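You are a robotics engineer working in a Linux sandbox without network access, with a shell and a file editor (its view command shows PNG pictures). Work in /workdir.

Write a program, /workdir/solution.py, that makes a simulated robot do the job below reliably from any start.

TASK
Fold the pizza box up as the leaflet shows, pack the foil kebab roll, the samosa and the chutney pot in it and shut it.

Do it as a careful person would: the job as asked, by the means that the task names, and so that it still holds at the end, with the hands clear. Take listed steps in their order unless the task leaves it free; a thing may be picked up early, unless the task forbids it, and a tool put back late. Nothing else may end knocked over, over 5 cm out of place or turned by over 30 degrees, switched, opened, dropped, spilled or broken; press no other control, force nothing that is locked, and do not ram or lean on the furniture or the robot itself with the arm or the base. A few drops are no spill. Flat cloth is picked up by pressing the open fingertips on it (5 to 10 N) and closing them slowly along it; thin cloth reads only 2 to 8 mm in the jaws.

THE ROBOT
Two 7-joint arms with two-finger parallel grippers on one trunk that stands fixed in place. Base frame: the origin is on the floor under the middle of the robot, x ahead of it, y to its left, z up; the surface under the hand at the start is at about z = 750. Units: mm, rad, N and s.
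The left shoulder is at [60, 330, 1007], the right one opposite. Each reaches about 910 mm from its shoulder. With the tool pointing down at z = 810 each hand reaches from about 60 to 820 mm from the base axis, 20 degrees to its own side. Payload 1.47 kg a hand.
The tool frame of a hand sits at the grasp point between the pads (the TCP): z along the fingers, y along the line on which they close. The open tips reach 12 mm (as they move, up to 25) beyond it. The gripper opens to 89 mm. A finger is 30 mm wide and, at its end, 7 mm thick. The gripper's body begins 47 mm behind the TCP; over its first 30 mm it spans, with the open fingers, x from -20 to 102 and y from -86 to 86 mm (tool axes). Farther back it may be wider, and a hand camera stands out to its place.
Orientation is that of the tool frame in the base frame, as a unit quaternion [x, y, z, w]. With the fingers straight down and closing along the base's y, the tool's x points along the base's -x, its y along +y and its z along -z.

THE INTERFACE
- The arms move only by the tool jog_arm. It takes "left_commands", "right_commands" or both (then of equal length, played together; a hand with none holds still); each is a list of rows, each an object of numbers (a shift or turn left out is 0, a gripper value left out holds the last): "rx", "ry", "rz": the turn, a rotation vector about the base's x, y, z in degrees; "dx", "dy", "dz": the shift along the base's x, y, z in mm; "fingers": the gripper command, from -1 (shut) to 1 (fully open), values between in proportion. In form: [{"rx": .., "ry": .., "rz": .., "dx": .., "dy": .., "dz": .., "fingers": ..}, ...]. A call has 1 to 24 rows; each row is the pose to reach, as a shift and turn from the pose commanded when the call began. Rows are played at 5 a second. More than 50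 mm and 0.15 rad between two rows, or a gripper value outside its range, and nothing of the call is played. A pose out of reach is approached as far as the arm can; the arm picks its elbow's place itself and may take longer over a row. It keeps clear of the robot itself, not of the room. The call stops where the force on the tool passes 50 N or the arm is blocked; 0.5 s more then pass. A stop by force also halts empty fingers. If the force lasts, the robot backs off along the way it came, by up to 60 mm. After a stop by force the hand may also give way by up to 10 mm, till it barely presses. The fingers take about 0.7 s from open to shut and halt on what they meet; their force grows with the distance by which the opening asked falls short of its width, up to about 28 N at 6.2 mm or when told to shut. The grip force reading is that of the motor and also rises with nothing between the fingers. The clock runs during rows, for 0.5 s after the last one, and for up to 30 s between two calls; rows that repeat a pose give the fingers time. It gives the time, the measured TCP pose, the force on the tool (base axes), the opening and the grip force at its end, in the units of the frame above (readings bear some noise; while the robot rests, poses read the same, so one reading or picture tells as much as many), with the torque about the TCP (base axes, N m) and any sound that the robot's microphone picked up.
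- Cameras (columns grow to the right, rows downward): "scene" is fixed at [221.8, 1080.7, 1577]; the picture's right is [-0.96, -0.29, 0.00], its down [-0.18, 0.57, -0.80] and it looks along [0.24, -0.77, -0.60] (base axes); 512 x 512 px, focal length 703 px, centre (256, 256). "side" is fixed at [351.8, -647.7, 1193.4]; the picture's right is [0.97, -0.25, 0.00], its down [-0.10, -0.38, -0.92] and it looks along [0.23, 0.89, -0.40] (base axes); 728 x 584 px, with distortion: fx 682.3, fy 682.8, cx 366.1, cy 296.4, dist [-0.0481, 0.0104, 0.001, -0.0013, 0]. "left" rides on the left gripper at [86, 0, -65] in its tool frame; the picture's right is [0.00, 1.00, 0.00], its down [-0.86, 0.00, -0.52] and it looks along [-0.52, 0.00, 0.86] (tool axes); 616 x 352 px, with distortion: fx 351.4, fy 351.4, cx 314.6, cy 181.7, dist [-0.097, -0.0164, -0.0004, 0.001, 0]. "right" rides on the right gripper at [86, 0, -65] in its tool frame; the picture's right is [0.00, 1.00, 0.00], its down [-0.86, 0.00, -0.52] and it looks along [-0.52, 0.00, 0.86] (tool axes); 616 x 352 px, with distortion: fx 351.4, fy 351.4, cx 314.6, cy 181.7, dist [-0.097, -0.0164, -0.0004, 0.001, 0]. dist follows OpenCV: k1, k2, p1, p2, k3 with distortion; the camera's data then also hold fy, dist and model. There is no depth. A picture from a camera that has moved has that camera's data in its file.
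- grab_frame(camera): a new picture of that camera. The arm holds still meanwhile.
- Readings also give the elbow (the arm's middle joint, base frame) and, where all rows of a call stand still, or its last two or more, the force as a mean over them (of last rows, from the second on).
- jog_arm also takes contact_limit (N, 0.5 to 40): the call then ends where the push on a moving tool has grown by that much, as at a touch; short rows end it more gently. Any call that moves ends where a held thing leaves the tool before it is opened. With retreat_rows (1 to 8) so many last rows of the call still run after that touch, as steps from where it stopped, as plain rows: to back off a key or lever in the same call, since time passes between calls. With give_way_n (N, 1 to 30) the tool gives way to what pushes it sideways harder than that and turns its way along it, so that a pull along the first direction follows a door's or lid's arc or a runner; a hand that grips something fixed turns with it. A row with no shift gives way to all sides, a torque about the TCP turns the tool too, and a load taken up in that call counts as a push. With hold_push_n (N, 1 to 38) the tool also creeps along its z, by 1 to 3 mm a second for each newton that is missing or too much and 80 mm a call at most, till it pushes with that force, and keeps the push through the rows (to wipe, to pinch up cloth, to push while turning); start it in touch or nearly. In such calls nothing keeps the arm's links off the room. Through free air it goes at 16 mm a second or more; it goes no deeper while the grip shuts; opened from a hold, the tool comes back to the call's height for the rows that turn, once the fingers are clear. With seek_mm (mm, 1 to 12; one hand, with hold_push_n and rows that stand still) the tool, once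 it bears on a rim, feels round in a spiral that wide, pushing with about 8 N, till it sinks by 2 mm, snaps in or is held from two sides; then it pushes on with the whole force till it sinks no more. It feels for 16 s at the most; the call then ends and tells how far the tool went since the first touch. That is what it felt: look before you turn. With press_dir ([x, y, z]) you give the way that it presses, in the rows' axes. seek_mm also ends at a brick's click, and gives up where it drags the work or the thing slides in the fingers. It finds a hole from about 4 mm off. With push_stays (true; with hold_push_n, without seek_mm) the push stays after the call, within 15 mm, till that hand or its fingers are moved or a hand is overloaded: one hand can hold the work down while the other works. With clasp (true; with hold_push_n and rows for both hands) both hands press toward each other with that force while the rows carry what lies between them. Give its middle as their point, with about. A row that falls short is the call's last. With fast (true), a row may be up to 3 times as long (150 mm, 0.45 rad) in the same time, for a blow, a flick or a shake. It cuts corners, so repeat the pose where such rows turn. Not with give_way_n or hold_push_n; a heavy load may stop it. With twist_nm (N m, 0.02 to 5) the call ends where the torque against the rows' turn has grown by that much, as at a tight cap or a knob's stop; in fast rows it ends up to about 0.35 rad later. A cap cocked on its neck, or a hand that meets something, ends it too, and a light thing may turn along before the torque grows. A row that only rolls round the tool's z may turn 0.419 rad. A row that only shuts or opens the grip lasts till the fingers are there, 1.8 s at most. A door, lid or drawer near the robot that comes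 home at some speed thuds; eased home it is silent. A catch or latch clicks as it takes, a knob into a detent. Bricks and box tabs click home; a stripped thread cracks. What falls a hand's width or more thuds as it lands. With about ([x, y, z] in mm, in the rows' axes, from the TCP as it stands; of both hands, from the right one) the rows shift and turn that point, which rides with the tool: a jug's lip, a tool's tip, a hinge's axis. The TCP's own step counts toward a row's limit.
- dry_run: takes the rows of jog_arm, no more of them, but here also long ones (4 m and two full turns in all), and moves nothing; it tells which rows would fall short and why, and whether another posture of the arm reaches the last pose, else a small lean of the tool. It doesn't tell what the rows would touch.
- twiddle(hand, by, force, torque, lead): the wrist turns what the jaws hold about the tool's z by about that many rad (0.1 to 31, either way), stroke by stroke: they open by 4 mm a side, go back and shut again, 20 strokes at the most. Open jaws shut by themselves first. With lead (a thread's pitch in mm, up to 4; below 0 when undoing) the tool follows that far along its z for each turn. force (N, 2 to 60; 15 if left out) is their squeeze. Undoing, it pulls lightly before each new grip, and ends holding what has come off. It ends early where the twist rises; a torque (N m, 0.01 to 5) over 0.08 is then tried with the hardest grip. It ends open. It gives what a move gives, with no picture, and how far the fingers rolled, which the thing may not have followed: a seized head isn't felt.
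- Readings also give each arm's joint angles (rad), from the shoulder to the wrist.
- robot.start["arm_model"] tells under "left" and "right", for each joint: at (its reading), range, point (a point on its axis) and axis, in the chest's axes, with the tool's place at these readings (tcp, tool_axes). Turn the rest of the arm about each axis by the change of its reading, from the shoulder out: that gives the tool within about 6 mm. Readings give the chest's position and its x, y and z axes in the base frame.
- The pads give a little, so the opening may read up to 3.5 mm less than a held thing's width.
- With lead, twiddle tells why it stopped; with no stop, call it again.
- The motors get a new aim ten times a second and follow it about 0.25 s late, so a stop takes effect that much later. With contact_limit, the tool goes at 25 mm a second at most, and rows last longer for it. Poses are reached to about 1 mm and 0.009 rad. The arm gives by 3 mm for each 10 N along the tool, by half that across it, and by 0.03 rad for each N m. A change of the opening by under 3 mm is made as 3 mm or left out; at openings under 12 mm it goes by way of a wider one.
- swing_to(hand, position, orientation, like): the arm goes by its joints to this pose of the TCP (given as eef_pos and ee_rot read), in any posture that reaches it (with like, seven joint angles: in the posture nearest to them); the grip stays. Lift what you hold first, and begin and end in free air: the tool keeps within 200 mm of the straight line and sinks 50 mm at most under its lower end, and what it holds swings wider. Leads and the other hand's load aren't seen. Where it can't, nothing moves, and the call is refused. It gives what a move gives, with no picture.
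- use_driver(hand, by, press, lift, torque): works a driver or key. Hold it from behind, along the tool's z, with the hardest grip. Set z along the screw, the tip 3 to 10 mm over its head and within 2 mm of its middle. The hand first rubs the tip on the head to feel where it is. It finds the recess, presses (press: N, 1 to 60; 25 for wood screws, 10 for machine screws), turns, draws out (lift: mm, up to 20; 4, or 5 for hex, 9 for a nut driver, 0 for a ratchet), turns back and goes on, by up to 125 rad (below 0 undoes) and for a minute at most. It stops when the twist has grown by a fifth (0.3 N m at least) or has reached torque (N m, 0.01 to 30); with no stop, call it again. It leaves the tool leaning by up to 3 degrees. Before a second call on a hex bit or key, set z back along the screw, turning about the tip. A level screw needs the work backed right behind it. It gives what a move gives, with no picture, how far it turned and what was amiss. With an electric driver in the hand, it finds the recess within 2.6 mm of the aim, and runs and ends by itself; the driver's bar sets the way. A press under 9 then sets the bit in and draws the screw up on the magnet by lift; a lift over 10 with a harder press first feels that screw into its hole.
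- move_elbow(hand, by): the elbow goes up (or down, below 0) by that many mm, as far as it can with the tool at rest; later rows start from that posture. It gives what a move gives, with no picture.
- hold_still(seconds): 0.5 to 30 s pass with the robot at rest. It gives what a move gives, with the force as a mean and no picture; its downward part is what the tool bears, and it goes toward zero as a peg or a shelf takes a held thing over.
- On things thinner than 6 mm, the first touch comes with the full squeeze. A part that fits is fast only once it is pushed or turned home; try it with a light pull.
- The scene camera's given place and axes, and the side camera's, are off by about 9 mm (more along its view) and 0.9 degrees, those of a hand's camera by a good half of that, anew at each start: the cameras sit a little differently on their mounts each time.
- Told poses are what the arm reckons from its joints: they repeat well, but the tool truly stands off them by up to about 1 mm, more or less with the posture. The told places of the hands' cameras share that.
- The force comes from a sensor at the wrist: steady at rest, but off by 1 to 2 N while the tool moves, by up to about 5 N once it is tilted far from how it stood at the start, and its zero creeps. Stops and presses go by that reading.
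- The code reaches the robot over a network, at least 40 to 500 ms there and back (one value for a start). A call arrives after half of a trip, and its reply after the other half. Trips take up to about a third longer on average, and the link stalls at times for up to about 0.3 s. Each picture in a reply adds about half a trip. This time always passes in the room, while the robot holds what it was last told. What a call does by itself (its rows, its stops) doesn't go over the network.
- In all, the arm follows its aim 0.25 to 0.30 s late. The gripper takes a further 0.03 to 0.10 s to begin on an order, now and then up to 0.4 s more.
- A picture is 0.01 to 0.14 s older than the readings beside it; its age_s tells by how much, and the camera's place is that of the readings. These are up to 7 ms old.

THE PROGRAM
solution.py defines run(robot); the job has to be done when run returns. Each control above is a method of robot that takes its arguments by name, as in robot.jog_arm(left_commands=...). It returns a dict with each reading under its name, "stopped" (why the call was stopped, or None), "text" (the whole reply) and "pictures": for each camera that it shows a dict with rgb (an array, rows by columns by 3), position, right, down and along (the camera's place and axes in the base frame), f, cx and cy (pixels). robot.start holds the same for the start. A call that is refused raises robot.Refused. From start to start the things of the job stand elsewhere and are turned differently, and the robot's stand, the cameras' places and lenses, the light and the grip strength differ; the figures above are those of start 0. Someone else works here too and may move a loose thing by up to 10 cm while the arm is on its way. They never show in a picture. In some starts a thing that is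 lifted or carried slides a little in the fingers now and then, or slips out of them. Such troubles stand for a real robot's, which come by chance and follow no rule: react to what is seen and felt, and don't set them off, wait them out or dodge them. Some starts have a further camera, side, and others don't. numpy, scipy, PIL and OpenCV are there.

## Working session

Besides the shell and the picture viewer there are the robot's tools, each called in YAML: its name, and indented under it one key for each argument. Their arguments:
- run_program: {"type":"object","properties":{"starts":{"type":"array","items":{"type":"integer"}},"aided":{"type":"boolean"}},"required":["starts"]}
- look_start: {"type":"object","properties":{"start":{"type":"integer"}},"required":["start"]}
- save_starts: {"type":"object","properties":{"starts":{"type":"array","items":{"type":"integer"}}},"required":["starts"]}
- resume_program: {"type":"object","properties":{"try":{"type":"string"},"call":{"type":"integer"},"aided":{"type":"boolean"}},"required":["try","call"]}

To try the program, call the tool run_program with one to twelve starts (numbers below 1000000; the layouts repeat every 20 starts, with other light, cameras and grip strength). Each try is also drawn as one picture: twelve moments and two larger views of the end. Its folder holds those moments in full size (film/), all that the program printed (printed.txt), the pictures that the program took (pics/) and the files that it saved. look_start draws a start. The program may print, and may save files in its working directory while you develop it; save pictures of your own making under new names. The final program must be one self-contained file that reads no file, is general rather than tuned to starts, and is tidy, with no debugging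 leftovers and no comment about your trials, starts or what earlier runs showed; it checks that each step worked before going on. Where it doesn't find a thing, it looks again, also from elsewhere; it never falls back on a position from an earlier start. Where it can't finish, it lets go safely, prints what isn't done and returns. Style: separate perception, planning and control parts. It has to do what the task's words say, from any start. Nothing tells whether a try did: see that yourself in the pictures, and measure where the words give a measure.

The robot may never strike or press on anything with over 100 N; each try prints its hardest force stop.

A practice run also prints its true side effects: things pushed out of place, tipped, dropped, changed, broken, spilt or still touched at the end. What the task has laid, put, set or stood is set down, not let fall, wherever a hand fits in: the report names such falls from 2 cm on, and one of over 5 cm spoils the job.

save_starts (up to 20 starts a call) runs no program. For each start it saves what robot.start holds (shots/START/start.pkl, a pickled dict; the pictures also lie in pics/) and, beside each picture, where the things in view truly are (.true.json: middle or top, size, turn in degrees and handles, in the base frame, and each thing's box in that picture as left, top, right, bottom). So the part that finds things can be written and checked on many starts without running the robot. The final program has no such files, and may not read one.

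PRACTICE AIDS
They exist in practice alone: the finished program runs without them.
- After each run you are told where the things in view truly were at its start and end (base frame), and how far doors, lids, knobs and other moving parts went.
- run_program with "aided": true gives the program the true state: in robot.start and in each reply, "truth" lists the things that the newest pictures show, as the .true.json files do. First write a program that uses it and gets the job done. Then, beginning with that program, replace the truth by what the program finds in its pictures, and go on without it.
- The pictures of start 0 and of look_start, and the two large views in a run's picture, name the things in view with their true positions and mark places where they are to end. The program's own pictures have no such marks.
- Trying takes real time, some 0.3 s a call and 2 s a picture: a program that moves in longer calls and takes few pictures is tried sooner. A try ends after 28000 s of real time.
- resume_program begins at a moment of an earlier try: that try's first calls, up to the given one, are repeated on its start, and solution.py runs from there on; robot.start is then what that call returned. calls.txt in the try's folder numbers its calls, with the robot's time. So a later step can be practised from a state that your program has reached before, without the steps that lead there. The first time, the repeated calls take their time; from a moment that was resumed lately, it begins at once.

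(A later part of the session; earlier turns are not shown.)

```bash
cd /workdir && cat src/10_geometry.py src/35_table.py; sed -n 130,237p src/20_models.py; cat build.py dev_tail.py
```

```text
"""Fold a pizza box from its flat blank, pack three foods in it and shut it.

Parts, in order: geometry, models (box, gripper, arms), perception, planning, control, the job.
Lengths are in mm, forces in N and angles in degrees, but for the arms' joints (rad).
"""
import itertools
from contextlib import suppress
from dataclasses import dataclass, field, replace
from functools import partial

import cv2
import numpy as np
from scipy import ndimage
from scipy.spatial import cKDTree
from scipy.spatial.distance import cdist
from scipy.spatial.transform import Rotation

# ======================================================================================
# Geometry
# ======================================================================================

TABLE = 750.0
X, Y, UP = np.eye(3)
HANDS = ("left", "right")
SIDE = {"left": 1, "right": -1}
OTHER = {"left": "right", "right": "left"}


class Setback(Exception):
    """A step did not go as it should."""


class Slip(Setback):
    """What a hand carries has shifted in its fingers, or left them."""


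def vec(*values):
    return np.array(values, float)


def norm(v):
    return float(np.linalg.norm(v))


def unit(v):
    return np.asarray(v, float) / norm(v)


def sin(degrees):
    return np.sin(np.radians(degrees))


def cos(degrees):
    return np.cos(np.radians(degrees))


def bearing(x, y):
    return float(np.degrees(np.arctan2(y, x)))


def wrap(degrees, period=360):
    return (degrees + period / 2) % period - period / 2


def turn(axis, degrees):
    return Rotation.from_rotvec(unit(axis) * degrees, degrees=True).as_matrix()


def turn_between(first, second):
    """The rotation vector (rad) that takes the first axes into the second."""
    return Rotation.from_matrix(second @ first.T).as_rotvec()


def along_outline(corners, spacing):
    """Evenly spread points on a closed, anticlockwise outline, and its outward normals there."""
    points, normals = [], []
    for a, b in zip(corners, np.roll(corners, -1, 0)):
        count = max(1, round(norm(b - a) / spacing))
        points += [a + (b - a) * (i + 0.5) / count for i in range(count)]
        normals += [np.cross(unit(b - a), UP)] * count
    return np.array(points), np.array(normals)


def inside(corners, points):
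    """Which of the points lie within a polygon (even-odd rule, first two coordinates)."""
    x, y = points[..., 0, None], points[..., 1, None]
    a, b = corners, np.roll(corners, -1, 0)
    spans = (a[:, 1] > y) != (b[:, 1] > y)
    left_of = ((b[:, 0] - a[:, 0]) * (y - a[:, 1]) > (b[:, 1] - a[:, 1]) * (x - a[:, 0]))
    return (spans & (left_of == (b[:, 1] > a[:, 1]))).sum(-1) % 2 == 1


def median_of(layers):
    """The median over charts of several views, in which NaN stands for unseen."""
    return np.ma.median(np.ma.masked_invalid(layers), axis=0).filled(0)


def ramp(values, low, high):
    return np.clip((values - low) / (high - low), 0, 1)


def detail(image, fine, coarse):
    return cv2.GaussianBlur(image, (0, 0), fine) - cv2.GaussianBlur(image, (0, 0), coarse)


class Table:
    """Where the table ends toward the robot, and where things stand on it."""

    def __init__(self, views, box, foods):
        self.chart = chart = Chart((150, -600), (950, 800), 2.5)
        clear = [view.seen * (cv2.dilate(view.silhouette(box), np.ones((13, 13))) == 0) for view in views]
        unseen = np.where([chart.of(view, mask) > 0.99 for view, mask in zip(views, clear)], 0, np.nan)

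        def layers(images):
            return np.array([chart.of(view, np.float32(image)) for view, image in zip(views, images)]) + unseen

        warm, green = (median_of(layers([view.colour[..., k] for view in views])) for k in (0, 1))
        tint = cv2.GaussianBlur(np.hypot(warm, green), (0, 0), 1)
        self.edge = self.near_edge(np.where(np.isnan(unseen).all(0), 0, np.where(tint < 0.05, 1, -1)))
        # What stands up from the table lies elsewhere on its plane in each view; its veins do not.
        patterns = layers([detail(view.light, 1, 4) for view in views])
        parallax = cv2.GaussianBlur(median_of(np.abs(patterns - median_of(patterns))), (0, 0), 2.5)
        taken = ((tint > 0.22) | (parallax > 0.016)) & (chart.xy[..., 0] > self.edge + 20)
        taken = ndimage.binary_opening(taken, iterations=2)
        for food in foods:
            taken &= np.linalg.norm(chart.xy[..., None, :] - food.spine()[:, :2], axis=-1).min(-1) > 55
        self.to_clutter = np.float32(ndimage.distance_transform_edt(~taken) * chart.cell)
        for food in foods:
            taken |= inside(food.outline(), chart.xy)
        self.to_things = np.float32(ndimage.distance_transform_edt(~taken) * chart.cell)

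    def near_edge(self, bare):
        """The x at which bare table sets in."""
        share = bare.sum(1) / np.maximum(np.abs(bare).sum(1), 40)
        rise = ndimage.correlate1d(share, np.r_[-np.ones(10), np.ones(10)], mode="nearest")
        return float(self.chart.xy[rise[:len(rise) // 2].argmax(), 0, 0])


def foil_look(chart, view, height):
    """Foil is grey and crinkled: unlike at an edge, its shade changes in every direction."""
    def blur(image, width):
        return cv2.GaussianBlur(image, (0, 0), width / chart.cell)

    clear = blur(chart.of(view, view.seen, height), 2) > 0.98
    x, y = np.gradient(blur(chart.of(view, view.light, height), 1.2), chart.cell) * clear
    xx, xy, yy = blur(x * x, 4), blur(x * y, 4), blur(y * y, 4)
    least, most = (np.sqrt(np.maximum((xx + yy) / 2 + sign * np.hypot((xx - yy) / 2, xy), 1e-9)) for sign in (-1, 1))
    tint = np.linalg.norm(blur(chart.of(view, view.colour, height), 2), axis=2)
    crinkled = ramp(least, 0.004, 0.016) * ramp(least / ndimage.maximum_filter(least, int(50 / chart.cell)), 0.1, 0.4)
    return crinkled * ramp(least / most, 0.2, 0.4) * ramp(tint, 0.26, 0.16)


def pastry_look(chart, view, height):
    warm, green = chart.of(view, view.colour, height).transpose(2, 0, 1)
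    return ramp(warm, 0.66, 0.84) * ramp(green, 0.1, 0.2)


def pot_look(chart, view, height):
    warm, green = chart.of(view, view.colour, height).transpose(2, 0, 1)
    return ramp(green - 0.5 * np.abs(warm), 0.06, 0.13) * ramp(warm, -0.15, -0.05)


def rounded(corners, radius):
    """The outline of a polygon grown by a radius."""
    rim = np.array([corner + radius * vec(cos(a), sin(a), 0) for corner in corners for a in range(0, 360, 15)])
    return rim[cv2.convexHull(np.float32(rim[:, :2]), returnPoints=False)[:, 0]]


@dataclass
class Kind:
    """A sort of food. It is gripped along its own y, where it has the given width."""
    name: str
    outline: np.ndarray
    width: float
    period: float       # the turn after which it looks the same
    grip_step: float    # the turn between two ways to grip it
    look: object
    look_height: float
    holds: tuple        # the openings at which the jaws may hold it, the gentlest first
    berth: tuple        # its place in the box

    @property
    def wide(self):
        """The opening with which the jaws come down on it."""
        return self.width + 22

    @property
    def grip(self):
        return self.holds[0]


FOOD_HEIGHT = 29.0
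KINDS = (
    Kind("foil kebab roll", rounded(block((-44, 44), (-9, 9), [0]), 9), width=36, period=180, grip_step=180,
         look=foil_look, look_height=24, holds=(30.5,), berth=(38, 20)),
    Kind("samosa", rounded([(-22, -12.7, 0), (22, -12.7, 0), (0, 25.4, 0)], 5.5), width=49, period=120, grip_step=60,
         look=pastry_look, look_height=14, holds=(46.7, 43.5), berth=(-35, 45)),
    Kind("chutney pot", rounded([(0, 0, 0)], 25.5), width=51, period=15, grip_step=30,
         look=pot_look, look_height=26, holds=(49, 45.5), berth=(-35, -25)),
)


@dataclass
class Food:
    kind: Kind
    centre: np.ndarray
    yaw: float
    score: float = 1.0

    def outline(self):
        return self.centre + self.kind.outline @ turn(UP, self.yaw).T

    def cloud(self):
        rim = along_outline(self.outline(), 6)[0]
        return np.vstack([rim, (rim + self.centre) / 2]) + UP * FOOD_HEIGHT

    def spine(self):
        half = max(0, np.ptp(self.kind.outline[:, 0]) - self.kind.width) / 2
        return self.centre + np.outer([-half, 0, half], turn(UP, self.yaw)[:, 0])

    def lies_in(self, box):
        """Whether it is inside the box, and leaves the lid's wings and flap room to enter."""
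        x, y, _ = box.local(self.outline()).T
        return np.abs(x).max() < 81 and -70 < y.min() and y.max() < 92


def find_food(kind, views, low, high, cell, table=None):
    """The place between two corners that looks most like the food, with bare surroundings.

    Of several views, three have to agree for a full score. A table's clutter is left out.
    """
    margin = 76
    chart = Chart(np.subtract(low, margin), np.add(high, margin), cell)
    seen = [chart.of(view, cv2.erode(view.seen, np.ones((5, 5))), kind.look_height) for view in views]
    look = sum(kind.look(chart, view, kind.look_height) * mask for view, mask in zip(views, seen))
    look = np.float32(look / np.maximum(sum(seen), min(len(views), 3)))
    if table:
        look *= table.chart.read(table.to_clutter, chart.xy) > 0
    reach = int(margin / cell) - 1
    best = Food(kind, vec(0, 0, TABLE), 0, -1)
    for yaw in np.arange(0, kind.period, 15 if kind.period <= 15 else 1.5 * cell):
        body = np.zeros((2 * reach + 1,) * 2, np.uint8)
        corners = (kind.outline @ turn(UP, yaw).T)[:, 1::-1] / cell + reach
        cv2.fillConvexPoly(body, np.int32(np.round(corners * 8)), 1, shift=3)
        away = ndimage.distance_transform_edt(body == 0) * cell
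        ring = (away > 2) & (away < 14)
        score = cv2.matchTemplate(look, np.float32(body / body.sum() - ring / ring.sum()), cv2.TM_CCORR)
        if score.max() > best.score:
            row, column = np.unravel_index(score.argmax(), score.shape)
            best = Food(kind, vec(*chart.xy[row + reach, column + reach], TABLE), float(yaw), float(score.max()))
    return best



def finger_blocks(gap, grow=0.0):
    """The corners, in the tool's frame, of blocks that enclose the fingers and their links."""
    tip, face = tip_reach(gap) + grow, gap / 2 - grow
    parts = [(BLADE, 7, 0, 40), (10, 14, 10, 45), (BLADE + 3, 27, 38, 75), (BLADE + 3, 42, 66, 100)]
    return [block((-wide - grow, wide + grow), (side * face, side * (face + thick + 2 * grow)), (tip - near, tip - far))
            for wide, thick, near, far in parts for side in (-1, 1)]


def hand_points(gap):
    """Points on the fingers, the gripper's body and the camera, in the tool's frame."""
    fingers = [block(*(np.linspace(low, high, 3) for low, high in zip(corners.min(0), corners.max(0))))
               for corners in finger_blocks(gap)]
    body = block(np.linspace(-35, 35, 4), np.linspace(-50, 50, 6), (-47, -80))
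    camera = block((55, 75, 92, 110), (-21, 0, 21), (-62, -90))
    return np.vstack([*fingers, body, camera])


def pointing_down(heading, lean=0.0):
    """Tool axes with the camera toward the heading, and the hand leaning that way by lean."""
    return turn(UP, heading) @ turn(Y, lean) @ np.diag([1.0, -1, -1])


def tcp_for(point, axes, gap=0.0, edge=0.0):
    """The TCP that puts the fingertips at the point; edge picks a place across the blade."""
    return point - axes @ vec(edge, 0, tip_reach(gap))


class Arm:
    """Kinematics of one arm, from the model that the robot gives."""

    SWIVELS = (0.6, 0.9, 0.3, 1.2, 0.0, -0.4)    # third joint: the elbow stands outward by choice
    WEIGHTS = vec(1, 1, 1, 200, 200, 200)

    def __init__(self, hand, start):
        model, chest = start["arm_model"][hand], vec(*start["chest position"])
        self.side = SIDE[hand]
        self.home = vec(*model["at"])
        self.limits = np.array(model["range"])
        self.pivots = np.array(model["point"]) + chest
        self.axes = np.array([unit(axis) for axis in model["axis"]])
        self.tcp = model["tcp"] + chest
        self.tool = Rotation.from_matrix(np.transpose(model["tool_axes"])).as_matrix()
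        self.shoulder = self.pivots[0]

    def forward(self, joints):
        """The TCP, the tool's axes, and each joint's place and axis."""
        turns = Rotation.from_rotvec(self.axes * (joints - self.home)[:, None]).as_matrix()
        rotation, shift, places, axes = np.eye(3), np.zeros(3), [], []
        for step, pivot, axis in zip(turns, self.pivots, self.axes):
            places.append(rotation @ pivot + shift)
            axes.append(rotation @ axis)
            shift, rotation = shift + rotation @ (pivot - step @ pivot), rotation @ step
        return rotation @ self.tcp + shift, rotation @ self.tool, np.array(places), np.array(axes)

    def solve(self, position, tool, swivel):
        """Joints for a tool pose with the third joint at swivel, or None."""
        away = position - self.shoulder
        azimuth = np.arctan2(away[1], away[0])
        joints = vec(-self.side * azimuth - swivel, 0.3, swivel, 1.6, 0, 1.3, 0)
        spin = turn_between(self.forward(joints)[1], tool)
        joints[6] = spin @ self.forward(joints)[3][6]
        for _ in range(40):
            tcp, now, places, axes = self.forward(joints)
            error = self.WEIGHTS * np.r_[position - tcp, turn_between(now, tool)]
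            if norm(error) < 0.5:
                joints[6] = wrap(joints[6], 2 * np.pi)
                return joints
            jacobian = self.WEIGHTS[:, None] * np.vstack([np.cross(axes, tcp - places).T, axes.T])
            jacobian[:, 2] = 0
            change = jacobian.T @ np.linalg.solve(jacobian @ jacobian.T + 100 * np.eye(6), error)
            joints += change * min(1, 0.3 / np.abs(change).max())
        return None

    def room(self, joints):
        """How far the joints are from the nearest end of their ranges."""
        return np.minimum(joints - self.limits[:, 0], self.limits[:, 1] - joints).min()

    def posture(self, position, tool):
        """Joints for a tool pose that keep clear of the joints' ends, or None."""
        best, most = None, 0.03
        for swivel in self.SWIVELS:
            joints = self.solve(position, tool, swivel)
            if joints is None:
                break
            room = self.room(joints)
            if room > 0.35:
                return joints
            if room > most:
                best, most = joints, room
        return best

    def links(self, joints):
        """Points along the middles of the upper arm, the forearm and the wrist."""
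        tcp, tool, places, _ = self.forward(joints)
        knots = [*places[[0, 2, 3, 4, 6]], tcp - 85 * tool[:, 2]]
        links = [np.linspace(a, b, 2 + int(norm(b - a) / 20)) for a, b in zip(knots, knots[1:])]
        return links[0], np.vstack(links[1:3]), np.vstack(links[3:])

    def spheres(self, joints):
        """Rows of centre and radius of spheres that enclose the arm and its hand."""
        tcp, tool = self.forward(joints)[:2]
        arm = np.vstack(self.links(joints))
        hand = np.array([(0, 0, 12, 22), (0, 0, -10, 30), (0, 0, -35, 42), (0, 0, -55, 55),
                         (55, 0, -85, 30), (92, 0, -76, 34), (-45, 0, -100, 35)])
        return np.vstack([np.c_[arm, np.full(len(arm), 64)], np.c_[tcp + hand[:, :3] @ tool.T, hand[:, 3]]])

"""build.py final | build.py [key=value ...]  (steps=range(..), tries=, true_food=1, resume=RUN:stepindex)"""
import glob,sys,pickle,zlib,base64
src=''.join(open(f).read() for f in sorted(glob.glob('/workdir/src/*.py')))
if sys.argv[1:]!=['final']:
    opt={}
    for a in sys.argv[1:]:
        k,v=a.split('=',1)
        if k=='resume':
            r,i=v.split(':'); st=pickle.load(open(glob.glob(f'/workdir/runs/{r}*/dev.pkl')[0],'rb'))['states']
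            t=[k for k in st if i in k][0]; opt['state']=base64.b64encode(zlib.compress(st[t])).decode(); print(t,'call',pickle.loads(st[t])['calls'])
        else:
            opt[k]=eval(v); opt[k]=list(opt[k]) if isinstance(opt[k],range) else opt[k]
    src+=f'\nOPT = {opt!r}\n'+open('/workdir/dev_tail.py').read()
    if opt.get('exp'): src+=open(f"/workdir/{opt['exp']}.py").read()
compile(src,'solution.py','exec'); open('/workdir/solution.py','w').write(src); print(src.count('\n'),'lines')


# ---- development tail: logging against the truth ----
import pickle, time, traceback, zlib, base64
np.set_printoptions(precision=1, suppress=True, linewidth=200)
DEV = dict(calls=0, truth={}, shots=[], step='', log=open('log.txt', 'w'))
SHORT = {'left side': 'ls', 'right side': 'rs', 'left front ear': 'lfe', 'right front ear': 'rfe', 'left back ear': 'lbe', 'right back ear': 'rbe',
         'front wall': 'fw', 'wall top': 'wt', 'inner wall': 'iw', 'back wall': 'bw', 'lid': 'l', 'flap': 'lf', 'left wing': 'llw', 'right wing': 'rlw'}
def tname(n): return 'pizza box ' + {'flap': 'lid flap', 'left wing': 'left lid wing', 'right wing': 'right lid wing'}.get(n, n)
def log(*a): print(*a, file=DEV['log'], flush=True)
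def tfolds(): return {n: DEV['truth'][tname(n)].get('now') for n in SHORT if tname(n) in DEV['truth']}
def tstate():
    b = DEV['truth'].get('pizza box', {})
    return f"[{b.get('centre')} {b.get('yaw')} " + ' '.join(f"{SHORT[n]}={v:.0f}" for n, v in tfolds().items() if v is not None and abs(v) > .5) + ']'
_call = Rig.call
def call(self, control, **a):
    DEV['calls'] += 1
    try: r = _call(self, control, **a)
    except Setback as e:
        log('  #', DEV['calls'], 'REFUSED', str(e)[:200]); raise
    t = r.get('truth')
    if t: DEV['truth'].update({x['name']: x for x in (t['things'] if isinstance(t, dict) else t)})
    if control not in ('grab_frame', 'dry_run'):
        hs = [h for h in HANDS if h + '_commands' in a or a.get('hand') == h]
        held = [f"({h[0]} F{vec(*r[h+'_ft_force'])})" for h in self.pressing if h not in hs]
        extra = [l for l in r['text'].split('\n') if not l.startswith(('left_', 'right_', 'chest', 't:', 'left joints', 'right joints', 'stops so far'))]
        log('  #', DEV['calls'], round(r['t'], 1), control[:4], *[f"{h[0]} {vec(*r[h+'_eef_pos'])} F{vec(*r[h+'_ft_force'])} g{r[h+'_finger_gap']}/{r[h+'_gripper_force']}" for h in hs], *held, tstate(), *[e[:150] for e in extra])
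    return r
Rig.call = call
_shot = Watch.shot
def shot(self, hand, picture=None):
    s = _shot(self, hand, picture); pic = {**s[1], 'rgb': cv2.imencode('.webp', s[1]['rgb'], [cv2.IMWRITE_WEBP_QUALITY, 101])[1]}
    DEV['shots'].append(dict(n=DEV['calls'], step=DEV['step'], shot=(s[0], pic, *s[2:]), box=(self.box.x, self.box.y, self.box.yaw, dict(self.box.folds)), loose=list(self.loose), truth=dict(DEV['truth'])))
    return s
Watch.shot = shot
_fit = fit_box
def fit_box(views, box, *a, **k):
    b, q = _fit(views, box, *a, **k); t = DEV['truth'].get('pizza box'); tf = tfolds()
    err = f"err {b.x-t['centre'][0]:.1f} {b.y-t['centre'][1]:.1f} {b.yaw-t['yaw']:.1f}" if t else f'{b.x:.1f} {b.y:.1f} {b.yaw:.1f}'
    log(f"FIT {len(DEV['shots'])-1} q={q:.2f} {err}", *[f"{SHORT[n]}={b.fold(n):.0f}/{tf.get(n)}" for n in (a[0] if a else ())])
    return b, q
_food = find_food
def find_food(kind, views, *a):
    f = _food(kind, views, *a); t = DEV['truth'].get(kind.name)
    log(f"FOOD {len(DEV['shots'])-1} {kind.name} s={f.score:.2f} {f.centre[:2]} {f.yaw:.0f}", t and (t['centre'], t['yaw'], t['tilt']))
    if t and OPT.get('true_food'):
        yaw = t['yaw'] + 90 * (kind.name == 'samosa')
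        return Food(kind, vec(*t['centre'][:2], TABLE) - (kind.name == 'samosa') * 6.3 * turn(UP, yaw)[:, 1], yaw)
    return f
def state(job):
    w = job.watch; t = w.table
    return dict(cams={h: (c.white, c.offset) for h, c in w.cameras.items()}, box=(w.box.x, w.box.y, w.box.yaw, w.box.folds), loose=w.loose,
                foods={n: (f.centre, f.yaw) for n, f in w.foods.items()}, aim=job.rig.aim,
                table=t and (t.edge, np.uint8(t.to_clutter == 0), np.uint8(t.to_things == 0)), arm=DEV['arm'], calls=DEV['calls'])
def restore(job, s):
    w = job.watch; K = {k.name: k for k in KINDS}
    w.cameras = {h: Camera(*c) for h, c in s['cams'].items()}; w.box = Box(*s['box']); w.loose = s['loose']
    w.foods = {n: Food(K[n], *f) for n, f in s['foods'].items()}; job.rig.aim = s['aim']
    t = w.table = Table.__new__(Table); t.chart = Chart((150, -600), (950, 800), 2.5); t.edge = s['table'][0]; DEV['calls'] = s['calls']
    t.to_clutter, t.to_things = (np.float32(ndimage.distance_transform_edt(m == 0) * 2.5) for m in s['table'][1:])
_attempt = Job.attempt
def attempt(self, title, step):
    DEV['step'] = title; DEV.setdefault('states', {})[title] = pickle.dumps(state(self))
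    log('STEP', title, 'call', DEV['calls'], 'cpu', round(time.process_time()))
    def logged():
        try: step()
        except Setback as e:
            log('SETBACK', e, 'line', [f.lineno for f in traceback.extract_tb(e.__traceback__)], [f.name for f in traceback.extract_tb(e.__traceback__)]); raise
    ok = _attempt(self, title, logged); log('DONE' if ok else 'FAILED', title, tstate()); return ok
Job.attempt = attempt
def run(robot):
    s = OPT.get('state') and pickle.loads(zlib.decompress(base64.b64decode(OPT['state'])))
    if s: robot.start.update(s['arm'])
    DEV['arm'] = {k: robot.start[k] for k in ('arm_model', 'chest position')}
    job = Job(robot); Job.TRIES = OPT.get('tries', Job.TRIES); steps = job.steps()
    if s: restore(job, s)
    job.steps = lambda: [steps[i] for i in OPT.get('steps', range(len(steps)))]
    if OPT.get('nosettle'): job.settle_box = lambda stage: None
    try: (experiment if OPT.get('exp') else Job.carry_out)(job)
    finally: pickle.dump(dict(shots=DEV['shots'], states=DEV.get('states'), cams=state(job)['cams']), open('dev.pkl', 'wb'))
```

resume_program:
  try: "075_start61"
  call: 437
  aided: true

```text
start 61: the program ran to its end; ended at 965 s after 55 calls; force stops 0; side effects: none; picture: runs/077_start61/film.png
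truly, at the start (base frame, mm): pizza box middle [376.0, 47.0, 751.0], turned 10.0 degrees; foil kebab roll middle [610.0, -5.0, 764.0], turned -96.0 degrees; pizza box inside top [376.0, 48.0, 753.0], turned 10.0 degrees; samosa middle [550.0, 303.0, 764.0], turned 11.0 degrees; chutney pot middle [626.0, -111.0, 764.0], turned -73.0 degrees; pizza box right lid wing middle [438.0, 307.0, 751.0], turned to 0.0 degrees (shut 90.0, open 0.0); pizza box right back ear middle [470.0, 189.0, 751.0], turned to 0.0 degrees (shut 90.0, open 0.0); pizza box lid middle [332.0, 284.0, 751.0], turned to 0.0 degrees (shut 90.0, open 0.0); pizza box back wall middle [354.0, 168.0, 751.0], turned to 0.0 degrees (shut 90.0, open 0.0); tumbler middle [580.0, 445.0, 796.0], turned -90.0 degrees; pizza box lid flap middle [312.0, 396.0, 751.0], turned to 0.0 degrees (shut 90.0, open 0.0); bread crumb middle [660.0, 300.0, 752.0], turned -90.0 degrees; pizza box right side middle [492.0, 68.0, 751.0], turned to 0.0 degrees (shut 90.0, open 0.0); pizza box left lid wing middle [226.0, 268.0, 751.0], turned to 0.0 degrees (shut 90.0, open 0.0); pizza box front wall middle [398.0, -74.0, 751.0], turned to -0.0 degrees (shut 90.0, open 0.0); pizza box wall top middle [403.0, -104.0, 751.0], turned to -0.0 degrees (shut 90.0, open 0.0)
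truly, at the end (base frame, mm): pizza box middle [448.0, -48.0, 751.0], turned 18.0 degrees; foil kebab roll middle [605.0, -4.0, 764.0], turned -96.0 degrees; pizza box inside top [448.0, -46.0, 753.0], turned 18.0 degrees; samosa middle [515.0, 303.0, 764.0], turned 11.0 degrees; chutney pot middle [591.0, -111.0, 764.0], turned -73.0 degrees; pizza box right front ear middle [536.0, -118.0, 778.0], turned to 89.6 degrees (shut 90.0, open 0.0); pizza box wall top middle [476.0, -137.0, 804.0], turned to 93.6 degrees (shut 90.0, open 0.0); pizza box right side middle [535.0, -20.0, 778.0], turned to 90.2 degrees (shut 90.0, open 0.0); pizza box front wall middle [477.0, -140.0, 778.0], turned to 89.5 degrees (shut 90.0, open 0.0); pizza box inner wall middle [475.0, -133.0, 778.0], turned to 85.7 degrees (shut 90.0, open 0.0); peach saucer middle [495.0, -245.0, 761.0], turned -90.0 degrees; pizza box left front ear middle [417.0, -155.0, 778.0], turned to 89.6 degrees (shut 90.0, open 0.0); chicken scrap middle [680.0, -282.0, 765.0], turned -117.0 degrees; pizza box right back ear middle [479.0, 60.0, 778.0], turned to 89.8 degrees (shut 90.0, open 0.0); chicken bone middle [695.0, -289.0, 766.0], turned -142.0 degrees; box leaflet middle [789.0, 15.0, 878.0], turned -90.0 degrees
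truly, parts that move: pizza box right lid wing turns from 90 (shut) to 0 (open) degrees: 0 at the start, 0 to 96.2 on the way, 49.9 at the end; pizza box right back ear turns from 90 (shut) to 0 (open) degrees: 0 at the start, -76.8 to 157.3 on the way, 89.8 at the end; pizza box lid turns from 90 (shut) to 0 (open) degrees: 0 at the start, -0.7 to 1 on the way, -0.7 at the end; pizza box back wall turns from 90 (shut) to 0 (open) degrees: 0 at the start, -0.2 to 75.3 on the way, 28 at the end; pizza box lid flap turns from 90 (shut) to 0 (open) degrees: 0 at the start, 0 to 170.2 on the way, 99.8 at the end; pizza box right side turns from 90 (shut) to 0 (open) degrees: 0 at the start, 0 to 160.6 on the way, 90.2 at the end; pizza box left lid wing turns from 90 (shut) to 0 (open) degrees: 0 at the start, 0 to 97.3 on the way, 48.2 at the end; pizza box front wall turns from 90 (shut) to 0 (open) degrees: -0 at the start, -0 to 90.6 on the way, 89.5 at the end
foil kebab roll [-0.2  0.5 26.4] [-0.3  0.2  2.7]
   [-12.5  -0.5  26.5] [ 0.2 -0.2  1.4] [-2.  0. -1.] -96.0 0
   [-24.4  -0.3  26.1] [ 0.1 -0.2  1.6] [-4.  1. -1.] -96.0 0
   [-35.7   0.   26.7] [0.6 0.4 0.9] [-5.  1. -1.] -96.0 0
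  end [-5.  1.  0.] -96.0 0
samosa [-0.2  1.  28.5] [-1.2 -0.4  2.8]
   [-11.4   0.6  28.6] [ 1.2 -0.1  2.4] [-11.  -1.   0.] 11.0 0
   [-24.    0.5  28.6] [ 1.3 -0.3  2.5] [-23.  -1.   0.] 11.0 0
   [-36.2   0.7  28.6] [ 0.4 -0.2  3.1] [-35.   0.   0.] 11.0 0
  end [-35.   0.   0.] 11.0 0
chutney pot [ 0.5 -0.4 28.8] [-0.7 -0.4  2.7]
   [-11.8  -0.5  28.5] [0.7 0.1 2.2] [-10.   0.   0.] -73.0 0
   [-23.   -0.8  28.8] [ 1.5 -0.6  2.6] [-22.   0.   0.] -73.0 0
   [-35.5   0.   28.6] [1.  0.6 2.1] [-34.   1.   0.] -73.0 0
  end [-35.   0.   0.] -73.0 0
```

```bash
cd /workdir && cat t19.py; echo ------; cat t28.py; echo -----; cat ed.py sm.sh lg.sh; sed -n 1,128p src/20_models.py
```

```text
from dev_load import *
import re,time,sys
def planner(s):
    t=Table.__new__(Table); t.chart=Chart((150,-600),(950,800),2.5); t.edge=s['table'][0]
    t.to_clutter,t.to_things=(np.float32(ndimage.distance_transform_edt(m==0)*2.5) for m in s['table'][1:])
    return Planner({h:Arm(h,s['arm']) for h in HANDS},t)
TRAY={n:90 for n in PANELS if n.endswith(("side", "ear", "front wall", "wall top", "inner wall"))}
def one(d):
    D=pickle.load(open(d+'/dev.pkl','rb')); s=pickle.loads(list(D['states'].values())[1])
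    P=planner(s); box=Box(*s['box']); t0=time.time(); f=P.side_in_place(box,HANDS)
    other='left' if f.name=='right side' else 'right'
    def show(b,w): return f"({b.x:.0f},{b.y:.0f},{b.yaw:.0f}) {P.place_cost(b,w)[0]:.1f}+{max(P.pair_cost(b,p) for p in w):.1f}"
    out=[d[5:],f'e{P.table.edge:.0f}',show(box,f.pairs()),f.name[0]+f.pin.hand[0]]
    w=TRAY_WORK+side_fold(other,other).pairs(); g=P.place(box.folded({f.name:90}),w); out+=['T',show(g,w)]
    g=P.place(g.folded(TRAY),LID_WORK); out+=['L',show(g,LID_WORK)]
    g=P.place(g.folded({'back wall':26,'flap':100,'left wing':48,'right wing':48}),CLASP_WORK); out+=['C',show(g,CLASP_WORK),f'{time.time()-t0:.0f}s']
    return ' '.join(out)
if __name__=='__main__':
    from multiprocessing import Pool
    print('\n'.join(Pool(6).map(one,sorted(glob.glob('runs/06[34]_start*')))))
------
from dev_load import *
from t19 import planner
import sys
D=pickle.load(open('runs/075_start54/dev.pkl','rb')); s=pickle.loads(D['states']['pack the samosa']); P=planner(s); box=Box(*s['box'])
K={k.name:k for k in KINDS}; foods={n:Food(K[n],*f) for n,f in s['foods'].items()}; food=foods['samosa']; others=[f for f in foods.values() if f is not food]
obstacles = solid(np.vstack([box.cloud(), *(other.cloud() for other in others)]))
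def d(g): return f"{g.hand} head {bearing(*g.axes[:2,0]):.0f} z{g.axes[2].round(2)}"
for f in (food,Food(food.kind,vec(637,126,750),45),Food(food.kind,vec(636.5,127,750),43)):
  takes=sorted(((P.grip_cost(g,71,obstacles),g) for g in P.grips(f)),key=lambda p:p[0])
  for c,g in takes[:3]+[t for t in takes if t[1].hand=='right'][:2]: print(round(c,2),d(g),P.arms[g.hand].posture(*g.pose(49)))
  t,p=P.transfer(f,box,others); print('->',d(t),d(p),f.centre,f.yaw)
-----
def sub(p,*pairs):
    p='/workdir/src/'+[f for f in __import__('os').listdir('/workdir/src') if f.startswith(str(p))][0]
    s=open(p).read()
    for a,b in pairs:
        assert s.count(a)==1,(p,a,s.count(a)); s=s.replace(a,b)
    open(p,'w').write(s)
#!/bin/bash
# summary of a run: setbacks and final state
for d in runs/$1_start*; do echo "== $d $(grep -c '^  #' $d/log.txt) calls; $(grep -E '^(DONE|FAILED)' $d/log.txt | tail -1 | cut -c1-170)"; awk '/^STEP/{s=$2" "$3" "$4" "$5} /^  #/{n=$2} /^SETBACK/{sub(/; the commanded pose[^\[]*/,""); sub(/ \(the readings are from after the stop\)/,""); sub(/line \[[0-9, ]*\]/,""); gsub(/\047/,""); sub(/logged, /,""); sub(/, move, move_both, play/,""); print "   #"n, s":", substr($0,9,190)}' $d/log.txt; done
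#!/bin/bash
# lg.sh run 'from' 'to' [width]
sed -n "/$2/,/$3/p" runs/$1/log.txt | sed -E 's/ (ls|rs|lfe|rfe|lbe|rbe)=(8[3-9]|9[0-2])//g; s/ fw=(89|90|91) wt=9[0-9] iw=8[0-9]//; s/, 75[0-2].0\]/]/; s/\.0([],\ ])/\1/g; s/ jog_//; s/  +/ /g; s/; the commanded pose.*//' | cut -c1-${4:-200}

# ======================================================================================
# Models
# ======================================================================================
# The box's own frame has its origin on the table under the middle of the base, x toward
# the right side and y toward the lid.

CARD = 3.0
SIDE_HINGE, END_HINGE, WALL = 91.5, 96.5, 53.0
EAR_HINGE, LID_HINGE, WING_HINGE, FLAP_HINGE = 93.3, 149.2, 87.0, 332.3


class Panel:
    """One panel of the blank: its flat outline and the crease on which it hangs."""

    def __init__(self, parent, crease, outward, outline):
        self.parent = parent
        self.crease = vec(*crease, CARD / 2)
        self.outward = vec(*outward, 0)
        corners = np.array([(x, y, CARD / 2) for x, y in outline])
        anticlockwise = np.cross(corners, np.roll(corners, -1, 0))[:, 2].sum() > 0
        self.corners = corners if anticlockwise else corners[::-1]
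        self.length = float(((corners - self.crease) @ self.outward).max())
        self.rim, self.rim_normals = along_outline(self.corners, 5)
        self.outline = np.vstack([np.linspace(a, b, 12, endpoint=False)
                                  for a, b in zip(self.corners, np.roll(self.corners, -1, 0))])
        low, high = corners.min(0) + 3, corners.max(0) - 2
        grid = np.array([(x, y, CARD / 2) for x in np.arange(low[0], high[0], 9)
                         for y in np.arange(low[1], high[1], 9)])
        self.face = grid[inside(corners, grid)]


def make_panels():
    def both(half):
        return half + [(-x, y) for x, y in reversed(half)]

    panels = {
        "base": Panel(None, (0, 0), (0, 1), both([(SIDE_HINGE, -END_HINGE), (SIDE_HINGE, END_HINGE)])),
        "front wall": Panel("base", (0, -END_HINGE), (0, -1), both([(93, -END_HINGE), (93, -150)])),
        "wall top": Panel("front wall", (0, -150), (0, -1), both([(88.5, -150), (88.5, -156.5)])),
        "inner wall": Panel("wall top", (0, -156.5), (0, -1), both(
            [(88.5, -156.5), (86, -207.5), (68, -207.5), (67, -209.5), (34, -209.5), (33, -207.5)])),
        "back wall": Panel("base", (0, END_HINGE), (0, 1), both([(93, END_HINGE), (93, LID_HINGE)])),
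        "lid": Panel("back wall", (0, LID_HINGE), (0, 1), both([(88, LID_HINGE), (88, FLAP_HINGE)])),
        "flap": Panel("lid", (0, FLAP_HINGE), (0, 1), both([(82, FLAP_HINGE), (70, 378)])),
    }
    side = [(SIDE_HINGE, -EAR_HINGE), (144.5, -EAR_HINGE), (144.5, EAR_HINGE), (SIDE_HINGE, EAR_HINGE)]
    ear = [(95, EAR_HINGE), (143, EAR_HINGE), (143, 132), (133, 152), (95, 152)]
    wing = [(WING_HINGE, 155), (98, 159.5), (107.5, 167), (115.2, 175.5), (122.5, 186.5), (132.4, 207),
            (132.4, 309.5), (WING_HINGE, 327)]
    for name, sx in (("left", -1), ("right", 1)):
        panels[f"{name} side"] = Panel("base", (sx * SIDE_HINGE, 0), (sx, 0), [(sx * x, y) for x, y in side])
        panels[f"{name} wing"] = Panel("lid", (sx * WING_HINGE, 260), (sx, 0), [(sx * x, y) for x, y in wing])
        for end, sy in (("front", -1), ("back", 1)):
            panels[f"{name} {end} ear"] = Panel(
                f"{name} side", (sx * 119, sy * EAR_HINGE), (0, sy), [(sx * x, sy * y) for x, y in ear])
    return panels


PANELS = make_panels()


@dataclass
class Box:
    """Where the box lies and how far each of its creases is folded."""
    x: float = 0.0
    y: float = 0.0
    yaw: float = 0.0
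    folds: dict = field(default_factory=dict)

    @property
    def origin(self):
        return vec(self.x, self.y, TABLE)

    @property
    def axes(self):
        return turn(UP, self.yaw)

    def at(self, point):
        """A point of the box's frame in the base frame."""
        return self.origin + np.asarray(point, float) @ self.axes.T

    def local(self, point):
        return (point - self.origin) @ self.axes

    def fold(self, name):
        return self.folds.get(name, 0.0)

    def folded(self, folds):
        return replace(self, folds={**self.folds, **folds})

    def frames(self):
        """For each panel, the rotation and shift that take its flat points into the base frame."""
        frames = {None: (self.axes, self.origin)}
        for name, panel in PANELS.items():
            axes, shift = frames[panel.parent]
            hinge = turn(np.cross(panel.outward, UP), self.fold(name))
            frames[name] = axes @ hinge, shift + axes @ (panel.crease - hinge @ panel.crease)
        del frames[None]
        return frames

    def points(self, part, names=PANELS):
        """The "corners", "rim" or "face" points of the named panels, in the base frame."""
        frames = self.frames()
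        return {name: getattr(PANELS[name], part) @ frames[name][0].T + frames[name][1] for name in names}

    def cloud(self, names=PANELS):
        return np.vstack([*self.points("rim", names).values(), *self.points("face", names).values()])

    def apart(self, other):
        """How far the base's corners lie from those of the box at another place."""
        corners = PANELS["base"].corners
        return float(np.linalg.norm(self.at(corners) - other.at(corners), axis=1).max())


BLADE = 15.0        # half the width of a finger
OPEN = 88.8
CAMERA_PLACE = vec(86, 0, -65)
CAMERA_AXES = np.column_stack([Y, unit([-0.856, 0, -0.517]), unit([-0.517, 0, 0.856])])
BALL = np.array([unit(v) for v in itertools.product((-1, 0, 1), repeat=3) if any(v)])


def tip_reach(gap):
    """How far the fingertips reach beyond the TCP at this opening."""
    return float(np.interp(gap, [0, 21.9, 44.7, 66.9, OPEN], [24.1, 25.1, 23.8, 19.3, 12.1]))


def block(xs, ys, zs):
```

```bash
cd /workdir && grep -l "not in the fingers\|keeps slipping" runs/0[67]*/log.txt | while read f; do echo "== $f"; grep -B5 -m2 "SETBACK the [a-z ]* is not in the fingers" $f | sed -E 's/ (ls|rs|lfe|rfe|lbe|rbe|fw|wt|iw|bw|l|lf|llw|rlw)=-?[0-9]+//g; s/; the commanded pose.*//' | cut -c1-170; grep -A22 -m1 "SETBACK the [a-z ]* is not in the fingers" $f | grep FOOD | cut -c1-120; done; grep -h "left the tool" runs/07*/log.txt | wc -l
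```

```text
== runs/063_start4/log.txt
  # 550 985.8 jog_ l [687.7 159.5 797.7] F[ 0.8  0.2 -1. ] g45.1/7.3 [[414.0, -37.0, 751.0] 8.0]
  # 551 987.1 jog_ l [685.1 160.1 856.4] F[ 0.9  0.3 -1.2] g45.1/6.7 [[414.0, -37.0, 751.0] 8.0]
  # 552 989.2 jog_ l [552.3  96.9 858.2] F[ 0.7  0.3 -0.8] g43.3/0.0 [[414.0, -37.0, 751.0] 8.0] stopped in row 7 (left hand): the held thing left the tool
  # 553 990.4 hold [[414.0, -37.0, 751.0] 8.0]
  # 554 991.8 jog_ l [552.4  96.8 858.2] F[ 0.6  0.2 -0.5] g40.3/0.1 [[414.0, -37.0, 751.0] 8.0]
SETBACK the samosa is not in the fingers line [1921, 1742, 1759, 1503, 1496, 1475] ['logged', 'pack', 'transfer', 'carry_along', 'carry', 'tighten']
FOOD 84 foil kebab roll s=0.48 [449.  -18.5] 94 ([452.0, -17.0, 767.0], -81.0, 0)
FOOD 84 samosa s=0.81 [709.  166.5] 98 ([716.0, 159.0, 764.0], -140.0, 0)
FOOD 84 chutney pot s=0.83 [ 666.5 -168.5] 0 ([665.0, -167.0, 764.0], 25.0, 0)
FOOD 85 samosa s=0.89 [710.2 164.2] 99 ([716.0, 159.0, 764.0], -140.0, 0)
FOOD 86 samosa s=0.97 [709.4 164.2] 101 ([716.0, 159.0, 764.0], -140.0, 0)
== runs/063_start6/log.txt
  # 462 825.2 jog_ l [702.7 222.8 792.4] F[-0.3 -0.5 -0.4] g47.2/4.2 [[466.0, 13.0, 751.0] 8.0]
  # 463 826.5 jog_ l [703.  222.9 851.7] F[-0.2 -0.1 -0.2] g45.2/0.1 [[466.0, 13.0, 751.0] 8.0] stopped in row 3 (left hand): the held thing left the tool
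  # 464 827.7 hold [[466.0, 13.0, 751.0] 8.0]
  # 465 829.2 jog_ l [702.7 222.8 851.6] F[-0.2 -0.2  0. ] g41.9/0.1 [[466.0, 13.0, 751.0] 8.0]
  # 466 830.1 jog_ l [702.8 222.8 851.6] F[-0.2 -0.1 -0.1] g39.2/0.1 [[466.0, 13.0, 751.0] 8.0]
SETBACK the samosa is not in the fingers line [1921, 1742, 1759, 1503, 1496, 1475] ['logged', 'pack', 'transfer', 'carry_along', 'carry', 'tighten']
FOOD 60 foil kebab roll s=0.45 [501.5  34. ] 98 ([503.0, 37.0, 767.0], -81.0, 0)
FOOD 60 samosa s=0.82 [674. 214.] 15 ([669.0, 210.0, 764.0], 129.0, 0)
FOOD 60 chutney pot s=0.86 [ 714.  -143.5] 0 ([712.0, -145.0, 764.0], -79.0, 0)
FOOD 61 samosa s=0.90 [674.  212.5] 9 ([669.0, 210.0, 764.0], 129.0, 0)
FOOD 62 samosa s=0.97 [673.1 212.5] 9 ([669.0, 210.0, 764.0], 129.0, 0)
== runs/064_start34/log.txt
  # 452 828.0 jog_ l [632.5 136.6 779.5] F[-0.2  0.1  1.8] g47.2/3.1 [[414.0, -37.0, 751.0] 8.0]
  # 453 829.5 jog_ l [631.6 136.7 794.6] F[-0.4 -0.3 -0.2] g46.1/0.0 [[414.0, -37.0, 751.0] 8.0] stopped in row 3 (left hand): the held thing left the tool
  # 454 830.7 hold [[414.0, -37.0, 751.0] 8.0]
  # 455 832.2 jog_ l [631.6 136.7 794.5] F[-0.1 -0.2 -0.1] g42.8/0.1 [[414.0, -37.0, 751.0] 8.0]
  # 456 833.7 jog_ l [631.6 136.7 794.5] F[0.  0.1 0. ] g40.0/0.1 [[414.0, -37.0, 751.0] 8.0]
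SETBACK the samosa is not in the fingers line [1968, 1788, 1804, 1519, 1529, 1508] ['logged', 'pack', 'transfer', 'pick', 'carry', 'tighten']
FOOD 60 foil kebab roll s=0.49 [449. -16.] 90 ([450.0, -15.0, 767.0], -82.0, 0)
FOOD 60 samosa s=0.80 [639.  131.5] 41 ([635.0, 136.0, 764.0], 38.0, 0)
FOOD 60 chutney pot s=0.77 [ 671.5 -293.5] 0 ([671.0, -293.0, 764.0], 99.0, 0)
FOOD 61 samosa s=0.90 [636.3 131.8] 38 ([635.0, 136.0, 764.0], 38.0, 0)
FOOD 62 samosa s=0.97 [636.4 133.3] 36 ([635.0, 136.0, 764.0], 38.0, 0)
== runs/071_start40/log.txt
  # 450 788.6 jog_ l [691.2 251.8 853. ] F[ 0.5  0.  -0.6] g47.4/2.6 [[475.0, 19.0, 751.0] 0.0]
  # 451 791.1 jog_ l [655.9  70.  853.5] F[ 0.7 -0.1  0.3] g45.9/0.1 [[475.0, 19.0, 751.0] 0.0] stopped in row 8 (left hand): the held thing left the tool
  # 452 792.2 hold [[475.0, 19.0, 751.0] 0.0]
  # 453 793.1 jog_ l [655.9  70.1 853.5] F[ 0.8 -0.1  0.3] g42.9/0.0 [[475.0, 19.0, 751.0] 0.0]
  # 454 794.5 jog_ l [655.9  70.1 853.5] F[0.5 0.  0.3] g40.0/0.1 [[475.0, 19.0, 751.0] 0.0]
SETBACK the samosa is not in the fingers line [2038, 1858, 1875, 1595, 1588, 1567] ['logged', 'pack', 'transfer', 'carry_along', 'carry', 'tighten']
FOOD 58 foil kebab roll s=0.47 [514.  39.] 90 ([515.0, 42.0, 767.0], -89.0, 0)
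FOOD 58 samosa s=0.79 [716.5  51.5] 41 ([711.0, 45.0, 765.0], -22.0, 166)
FOOD 58 chutney pot s=0.85 [719.  -88.5] 0 ([718.0, -86.0, 764.0], -30.0, 0)
FOOD 59 samosa s=0.97 [713.8  53.3] 38 ([711.0, 45.0, 765.0], -22.0, 166)
FOOD 60 samosa s=0.87 [716.9  54.8] 38 ([711.0, 45.0, 765.0], -22.0, 166)
== runs/071_start42/log.txt
  # 434 904.1 jog_ r [704.5 -38.4 856.5] F[ 0.1 -0.6 -0.4] g31.2/2.8 [[484.0, 35.0, 751.0] 20.0]
  # 435 906.1 jog_ r [604.6  13.3 858.7] F[ 0.5 -0.6  0.4] g30.0/0.1 [[484.0, 35.0, 751.0] 20.0] stopped in row 5 (right hand): the held thing left the tool
  # 436 907.5 hold [[484.0, 35.0, 751.0] 20.0]
  # 437 908.7 jog_ r [604.6  13.3 858.7] F[ 0.3 -0.1  0.7] g27.1/0.1 [[484.0, 35.0, 751.0] 20.0]
  # 438 909.9 jog_ r [604.6  13.3 858.7] F[ 0.3 -0.3  0.4] g24.0/0.0 [[484.0, 35.0, 751.0] 20.0]
SETBACK the foil kebab roll is not in the fingers line [2038, 1858, 1875, 1595, 1588, 1567] ['logged', 'pack', 'transfer', 'carry_along', 'carry', 'tighten']
--
  # 498 1019.8 jog_ l [694.6 212.2 793.6] F[-0.6 -0.9 -1. ] g47.3/3.6 [[484.0, 35.0, 751.0] 20.0]
  # 499 1021.4 jog_ l [693.8 212.2 851.9] F[-0.6 -0.9 -1. ] g46.1/0.0 [[484.0, 35.0, 751.0] 20.0] stopped in row 3 (left hand): the held thing left the tool
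  # 500 1022.8 hold [[484.0, 35.0, 751.0] 20.0]
  # 501 1024.0 jog_ l [693.9 212.  852.1] F[-0.6 -0.8 -0.9] g43.2/0.0 [[484.0, 35.0, 751.0] 20.0]
  # 502 1025.7 jog_ l [693.9 212.  852.1] F[-0.7 -0.8 -0.8] g40.1/0.0 [[484.0, 35.0, 751.0] 20.0]
SETBACK the samosa is not in the fingers line [2038, 1858, 1875, 1595, 1588, 1567] ['logged', 'pack', 'transfer', 'carry_along', 'carry', 'tighten']
FOOD 56 foil kebab roll s=0.54 [651.5   6.5] 90 ([653.0, 5.0, 764.0], -90.0, 0)
FOOD 56 samosa s=0.81 [686.5 216.5] 15 ([684.0, 210.0, 764.0], 135.0, 0)
FOOD 56 chutney pot s=0.86 [ 731.5 -138.5] 0 ([730.0, -138.0, 764.0], -68.0, 0)
FOOD 57 foil kebab roll s=0.64 [653.   8.] 90 ([653.0, 5.0, 764.0], -90.0, 0)
FOOD 58 foil kebab roll s=0.72 [652.5   7.5] 88 ([653.0, 5.0, 764.0], -90.0, 0)
== runs/071_start51/log.txt
FIT 21 q=1.00 err 1.8 0.1 -0.2/89.3/-41.0/-41.0/60.2
  # 112 234.6 jog_ l [349.6 141.8 943.9] F[0.2 0.2 0.3] g35.9/0.0 [[440.0, 141.0, 751.0] 0.0]
  # 113 236.1 jog_ l [350.7 141.7 884.5] F[0.2 0.1 0.3] g35.9/0.0 [[440.0, 141.0, 751.0] 0.0]
  # 114 240.6 jog_ l [350.5 141.3 794.3] F[0.5 0.6 1.6] g35.9/0.1 [[446.0, 141.0, 751.0] 0.0]
  # 115 242.1 jog_ l [350.4 141.3 794.3] F[0.1 0.4 0.3] g0.0/22.6 [[446.0, 141.0, 751.0] 0.0]
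SETBACK the card is not in the fingers line [2038, 1723, 1730, 1700, 1681, 1170] ['logged', 'fold_second_side', 'fold_flap', 'settle_box', 'take_by_wall', 'grip_card']
--
  # 496 1002.6 jog_ l [631.4  47.6 783.4] F[ 0.5  0.1 -0.1] g30.0/0.7 [[393.0, 22.0, 751.0] 24.0]
  # 497 1004.5 jog_ l [630.8  47.4 783.4] F[0.9 0.4 0.1] g27.6/0.4 [[393.0, 22.0, 751.0] 24.0] stopped in row 1 (left hand): the held thing left the tool
  # 498 1005.6 jog_ l [630.7  47.4 783.4] F[0.6 0.1 0.2] g27.6/0.8 [[393.0, 22.0, 751.0] 24.0]
  # 499 1007.3 jog_ l [630.7  47.5 783.5] F[0.4 0.9 0.8] g23.9/2.3 [[393.0, 22.0, 751.0] 24.0] stopped in row 1 (left hand): the held thing left the tool
  # 500 1008.4 jog_ l [630.7  47.5 783.5] F[1.  0.3 0.1] g23.9/2.0 [[393.0, 22.0, 751.0] 24.0]
SETBACK the foil kebab roll is not in the fingers line [2038, 1858, 1874, 1576, 1567] ['logged', 'pack', 'transfer', 'pick', 'tighten']
FOOD 27 foil kebab roll s=0.57 [636.5  41.5] 90 ([636.0, 44.0, 764.0], 90.0, 0)
FOOD 27 samosa s=0.78 [631.5 171.5] 109 ([635.0, 178.0, 764.0], -11.0, 0)
FOOD 27 chutney pot s=0.64 [596.5 -63.5] 0 ([596.0, -63.0, 764.0], -40.0, 0)
== runs/075_start47/log.txt
  # 486 887.5 jog_ l [733.7  72.9 782.9] F[0.5 0.2 0.5] g47.5/1.5 [[470.0, 5.0, 751.0] 12.0]
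  # 487 888.9 jog_ l [733.   73.3 798.1] F[ 0.1  0.1 -0.4] g47.5/1.5 [[470.0, 5.0, 751.0] 12.0]
  # 488 890.4 jog_ l [729.6  73.1 857.7] F[ 0.3  0.2 -0.3] g47.5/1.6 [[470.0, 5.0, 751.0] 12.0]
  # 489 892.6 jog_ l [574.8  54.8 858.9] F[0.3 0.2 0.5] g46.8/0.0 [[470.0, 5.0, 751.0] 12.0]
  # 490 894.1 jog_ l [574.9  54.7 858.8] F[0.3 0.1 0.3] g43.9/0.0 [[470.0, 5.0, 751.0] 12.0]
SETBACK the samosa is not in the fingers line [2049, 1869, 1886, 1606, 1596, 1579] ['logged', 'pack', 'transfer', 'carry_along', 'carry', 'tighten']
FOOD 60 foil kebab roll s=0.47 [501.5  29. ] 98 ([503.0, 30.0, 767.0], -78.0, 0)
FOOD 60 samosa s=0.68 [576.5 104. ] 60 ([571.0, 106.0, 764.0], 57.0, 0)
FOOD 60 chutney pot s=0.76 [ 749.  -168.5] 0 ([747.0, -170.0, 764.0], -68.0, 0)
FOOD 61 samosa s=0.88 [576.5 102.2] 56 ([571.0, 106.0, 764.0], 57.0, 0)
FOOD 62 samosa s=0.84 [575.6 101.3] 56 ([571.0, 106.0, 764.0], 57.0, 0)
== runs/075_start54/log.txt
  # 502 997.9 jog_ r [618.4 130.8 859.6] F[ 0.3  0.5 -1.3] g44.8/3.9 [[414.0, -42.0, 751.0] 8.0]
  # 503 1000.1 jog_ r [493.1  64.9 861.3] F[ 0.7  0.3 -1. ] g44.8/4.4 [[414.0, -42.0, 751.0] 8.0]
  # 504 1002.1 jog_ r [454.2  46.6 861.9] F[ 0.1 -0.2 -0.9] g42.2/0.0 [[414.0, -42.0, 751.0] 8.0] right hand out of reach, approached as far as the arm can: row 5 (row 5:
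  # 505 1003.2 jog_ r [454.1  46.8 862.1] F[ 0.3 -0.4 -0.9] g42.2/0.0 [[414.0, -42.0, 751.0] 8.0]
  # 506 1005.9 jog_ r [623.8 130.9 859.3] F[ 0.6 -0.3 -1.1] g42.2/0.0 [[414.0, -42.0, 751.0] 8.0]
SETBACK the samosa is not in the fingers line [2049, 1869, 1893, 1606, 1596, 1579] ['logged', 'pack', 'transfer', 'carry_along', 'carry', 'tighten']
FOOD 66 foil kebab roll s=0.42 [449. -21.] 98 ([453.0, -20.0, 767.0], -81.0, 0)
FOOD 66 samosa s=0.37 [481.5  29. ] 56 ([480.0, 32.0, 767.0], -93.0, 97)
FOOD 66 chutney pot s=0.76 [ 671.5 -293.5] 0 ([671.0, -293.0, 764.0], 99.0, 0)
FOOD 67 samosa s=0.73 [475.2  25.8] 90 ([480.0, 32.0, 767.0], -93.0, 97)
FOOD 68 samosa s=0.73 [477.8  25.8] 14 ([480.0, 32.0, 767.0], -93.0, 97)
83
```

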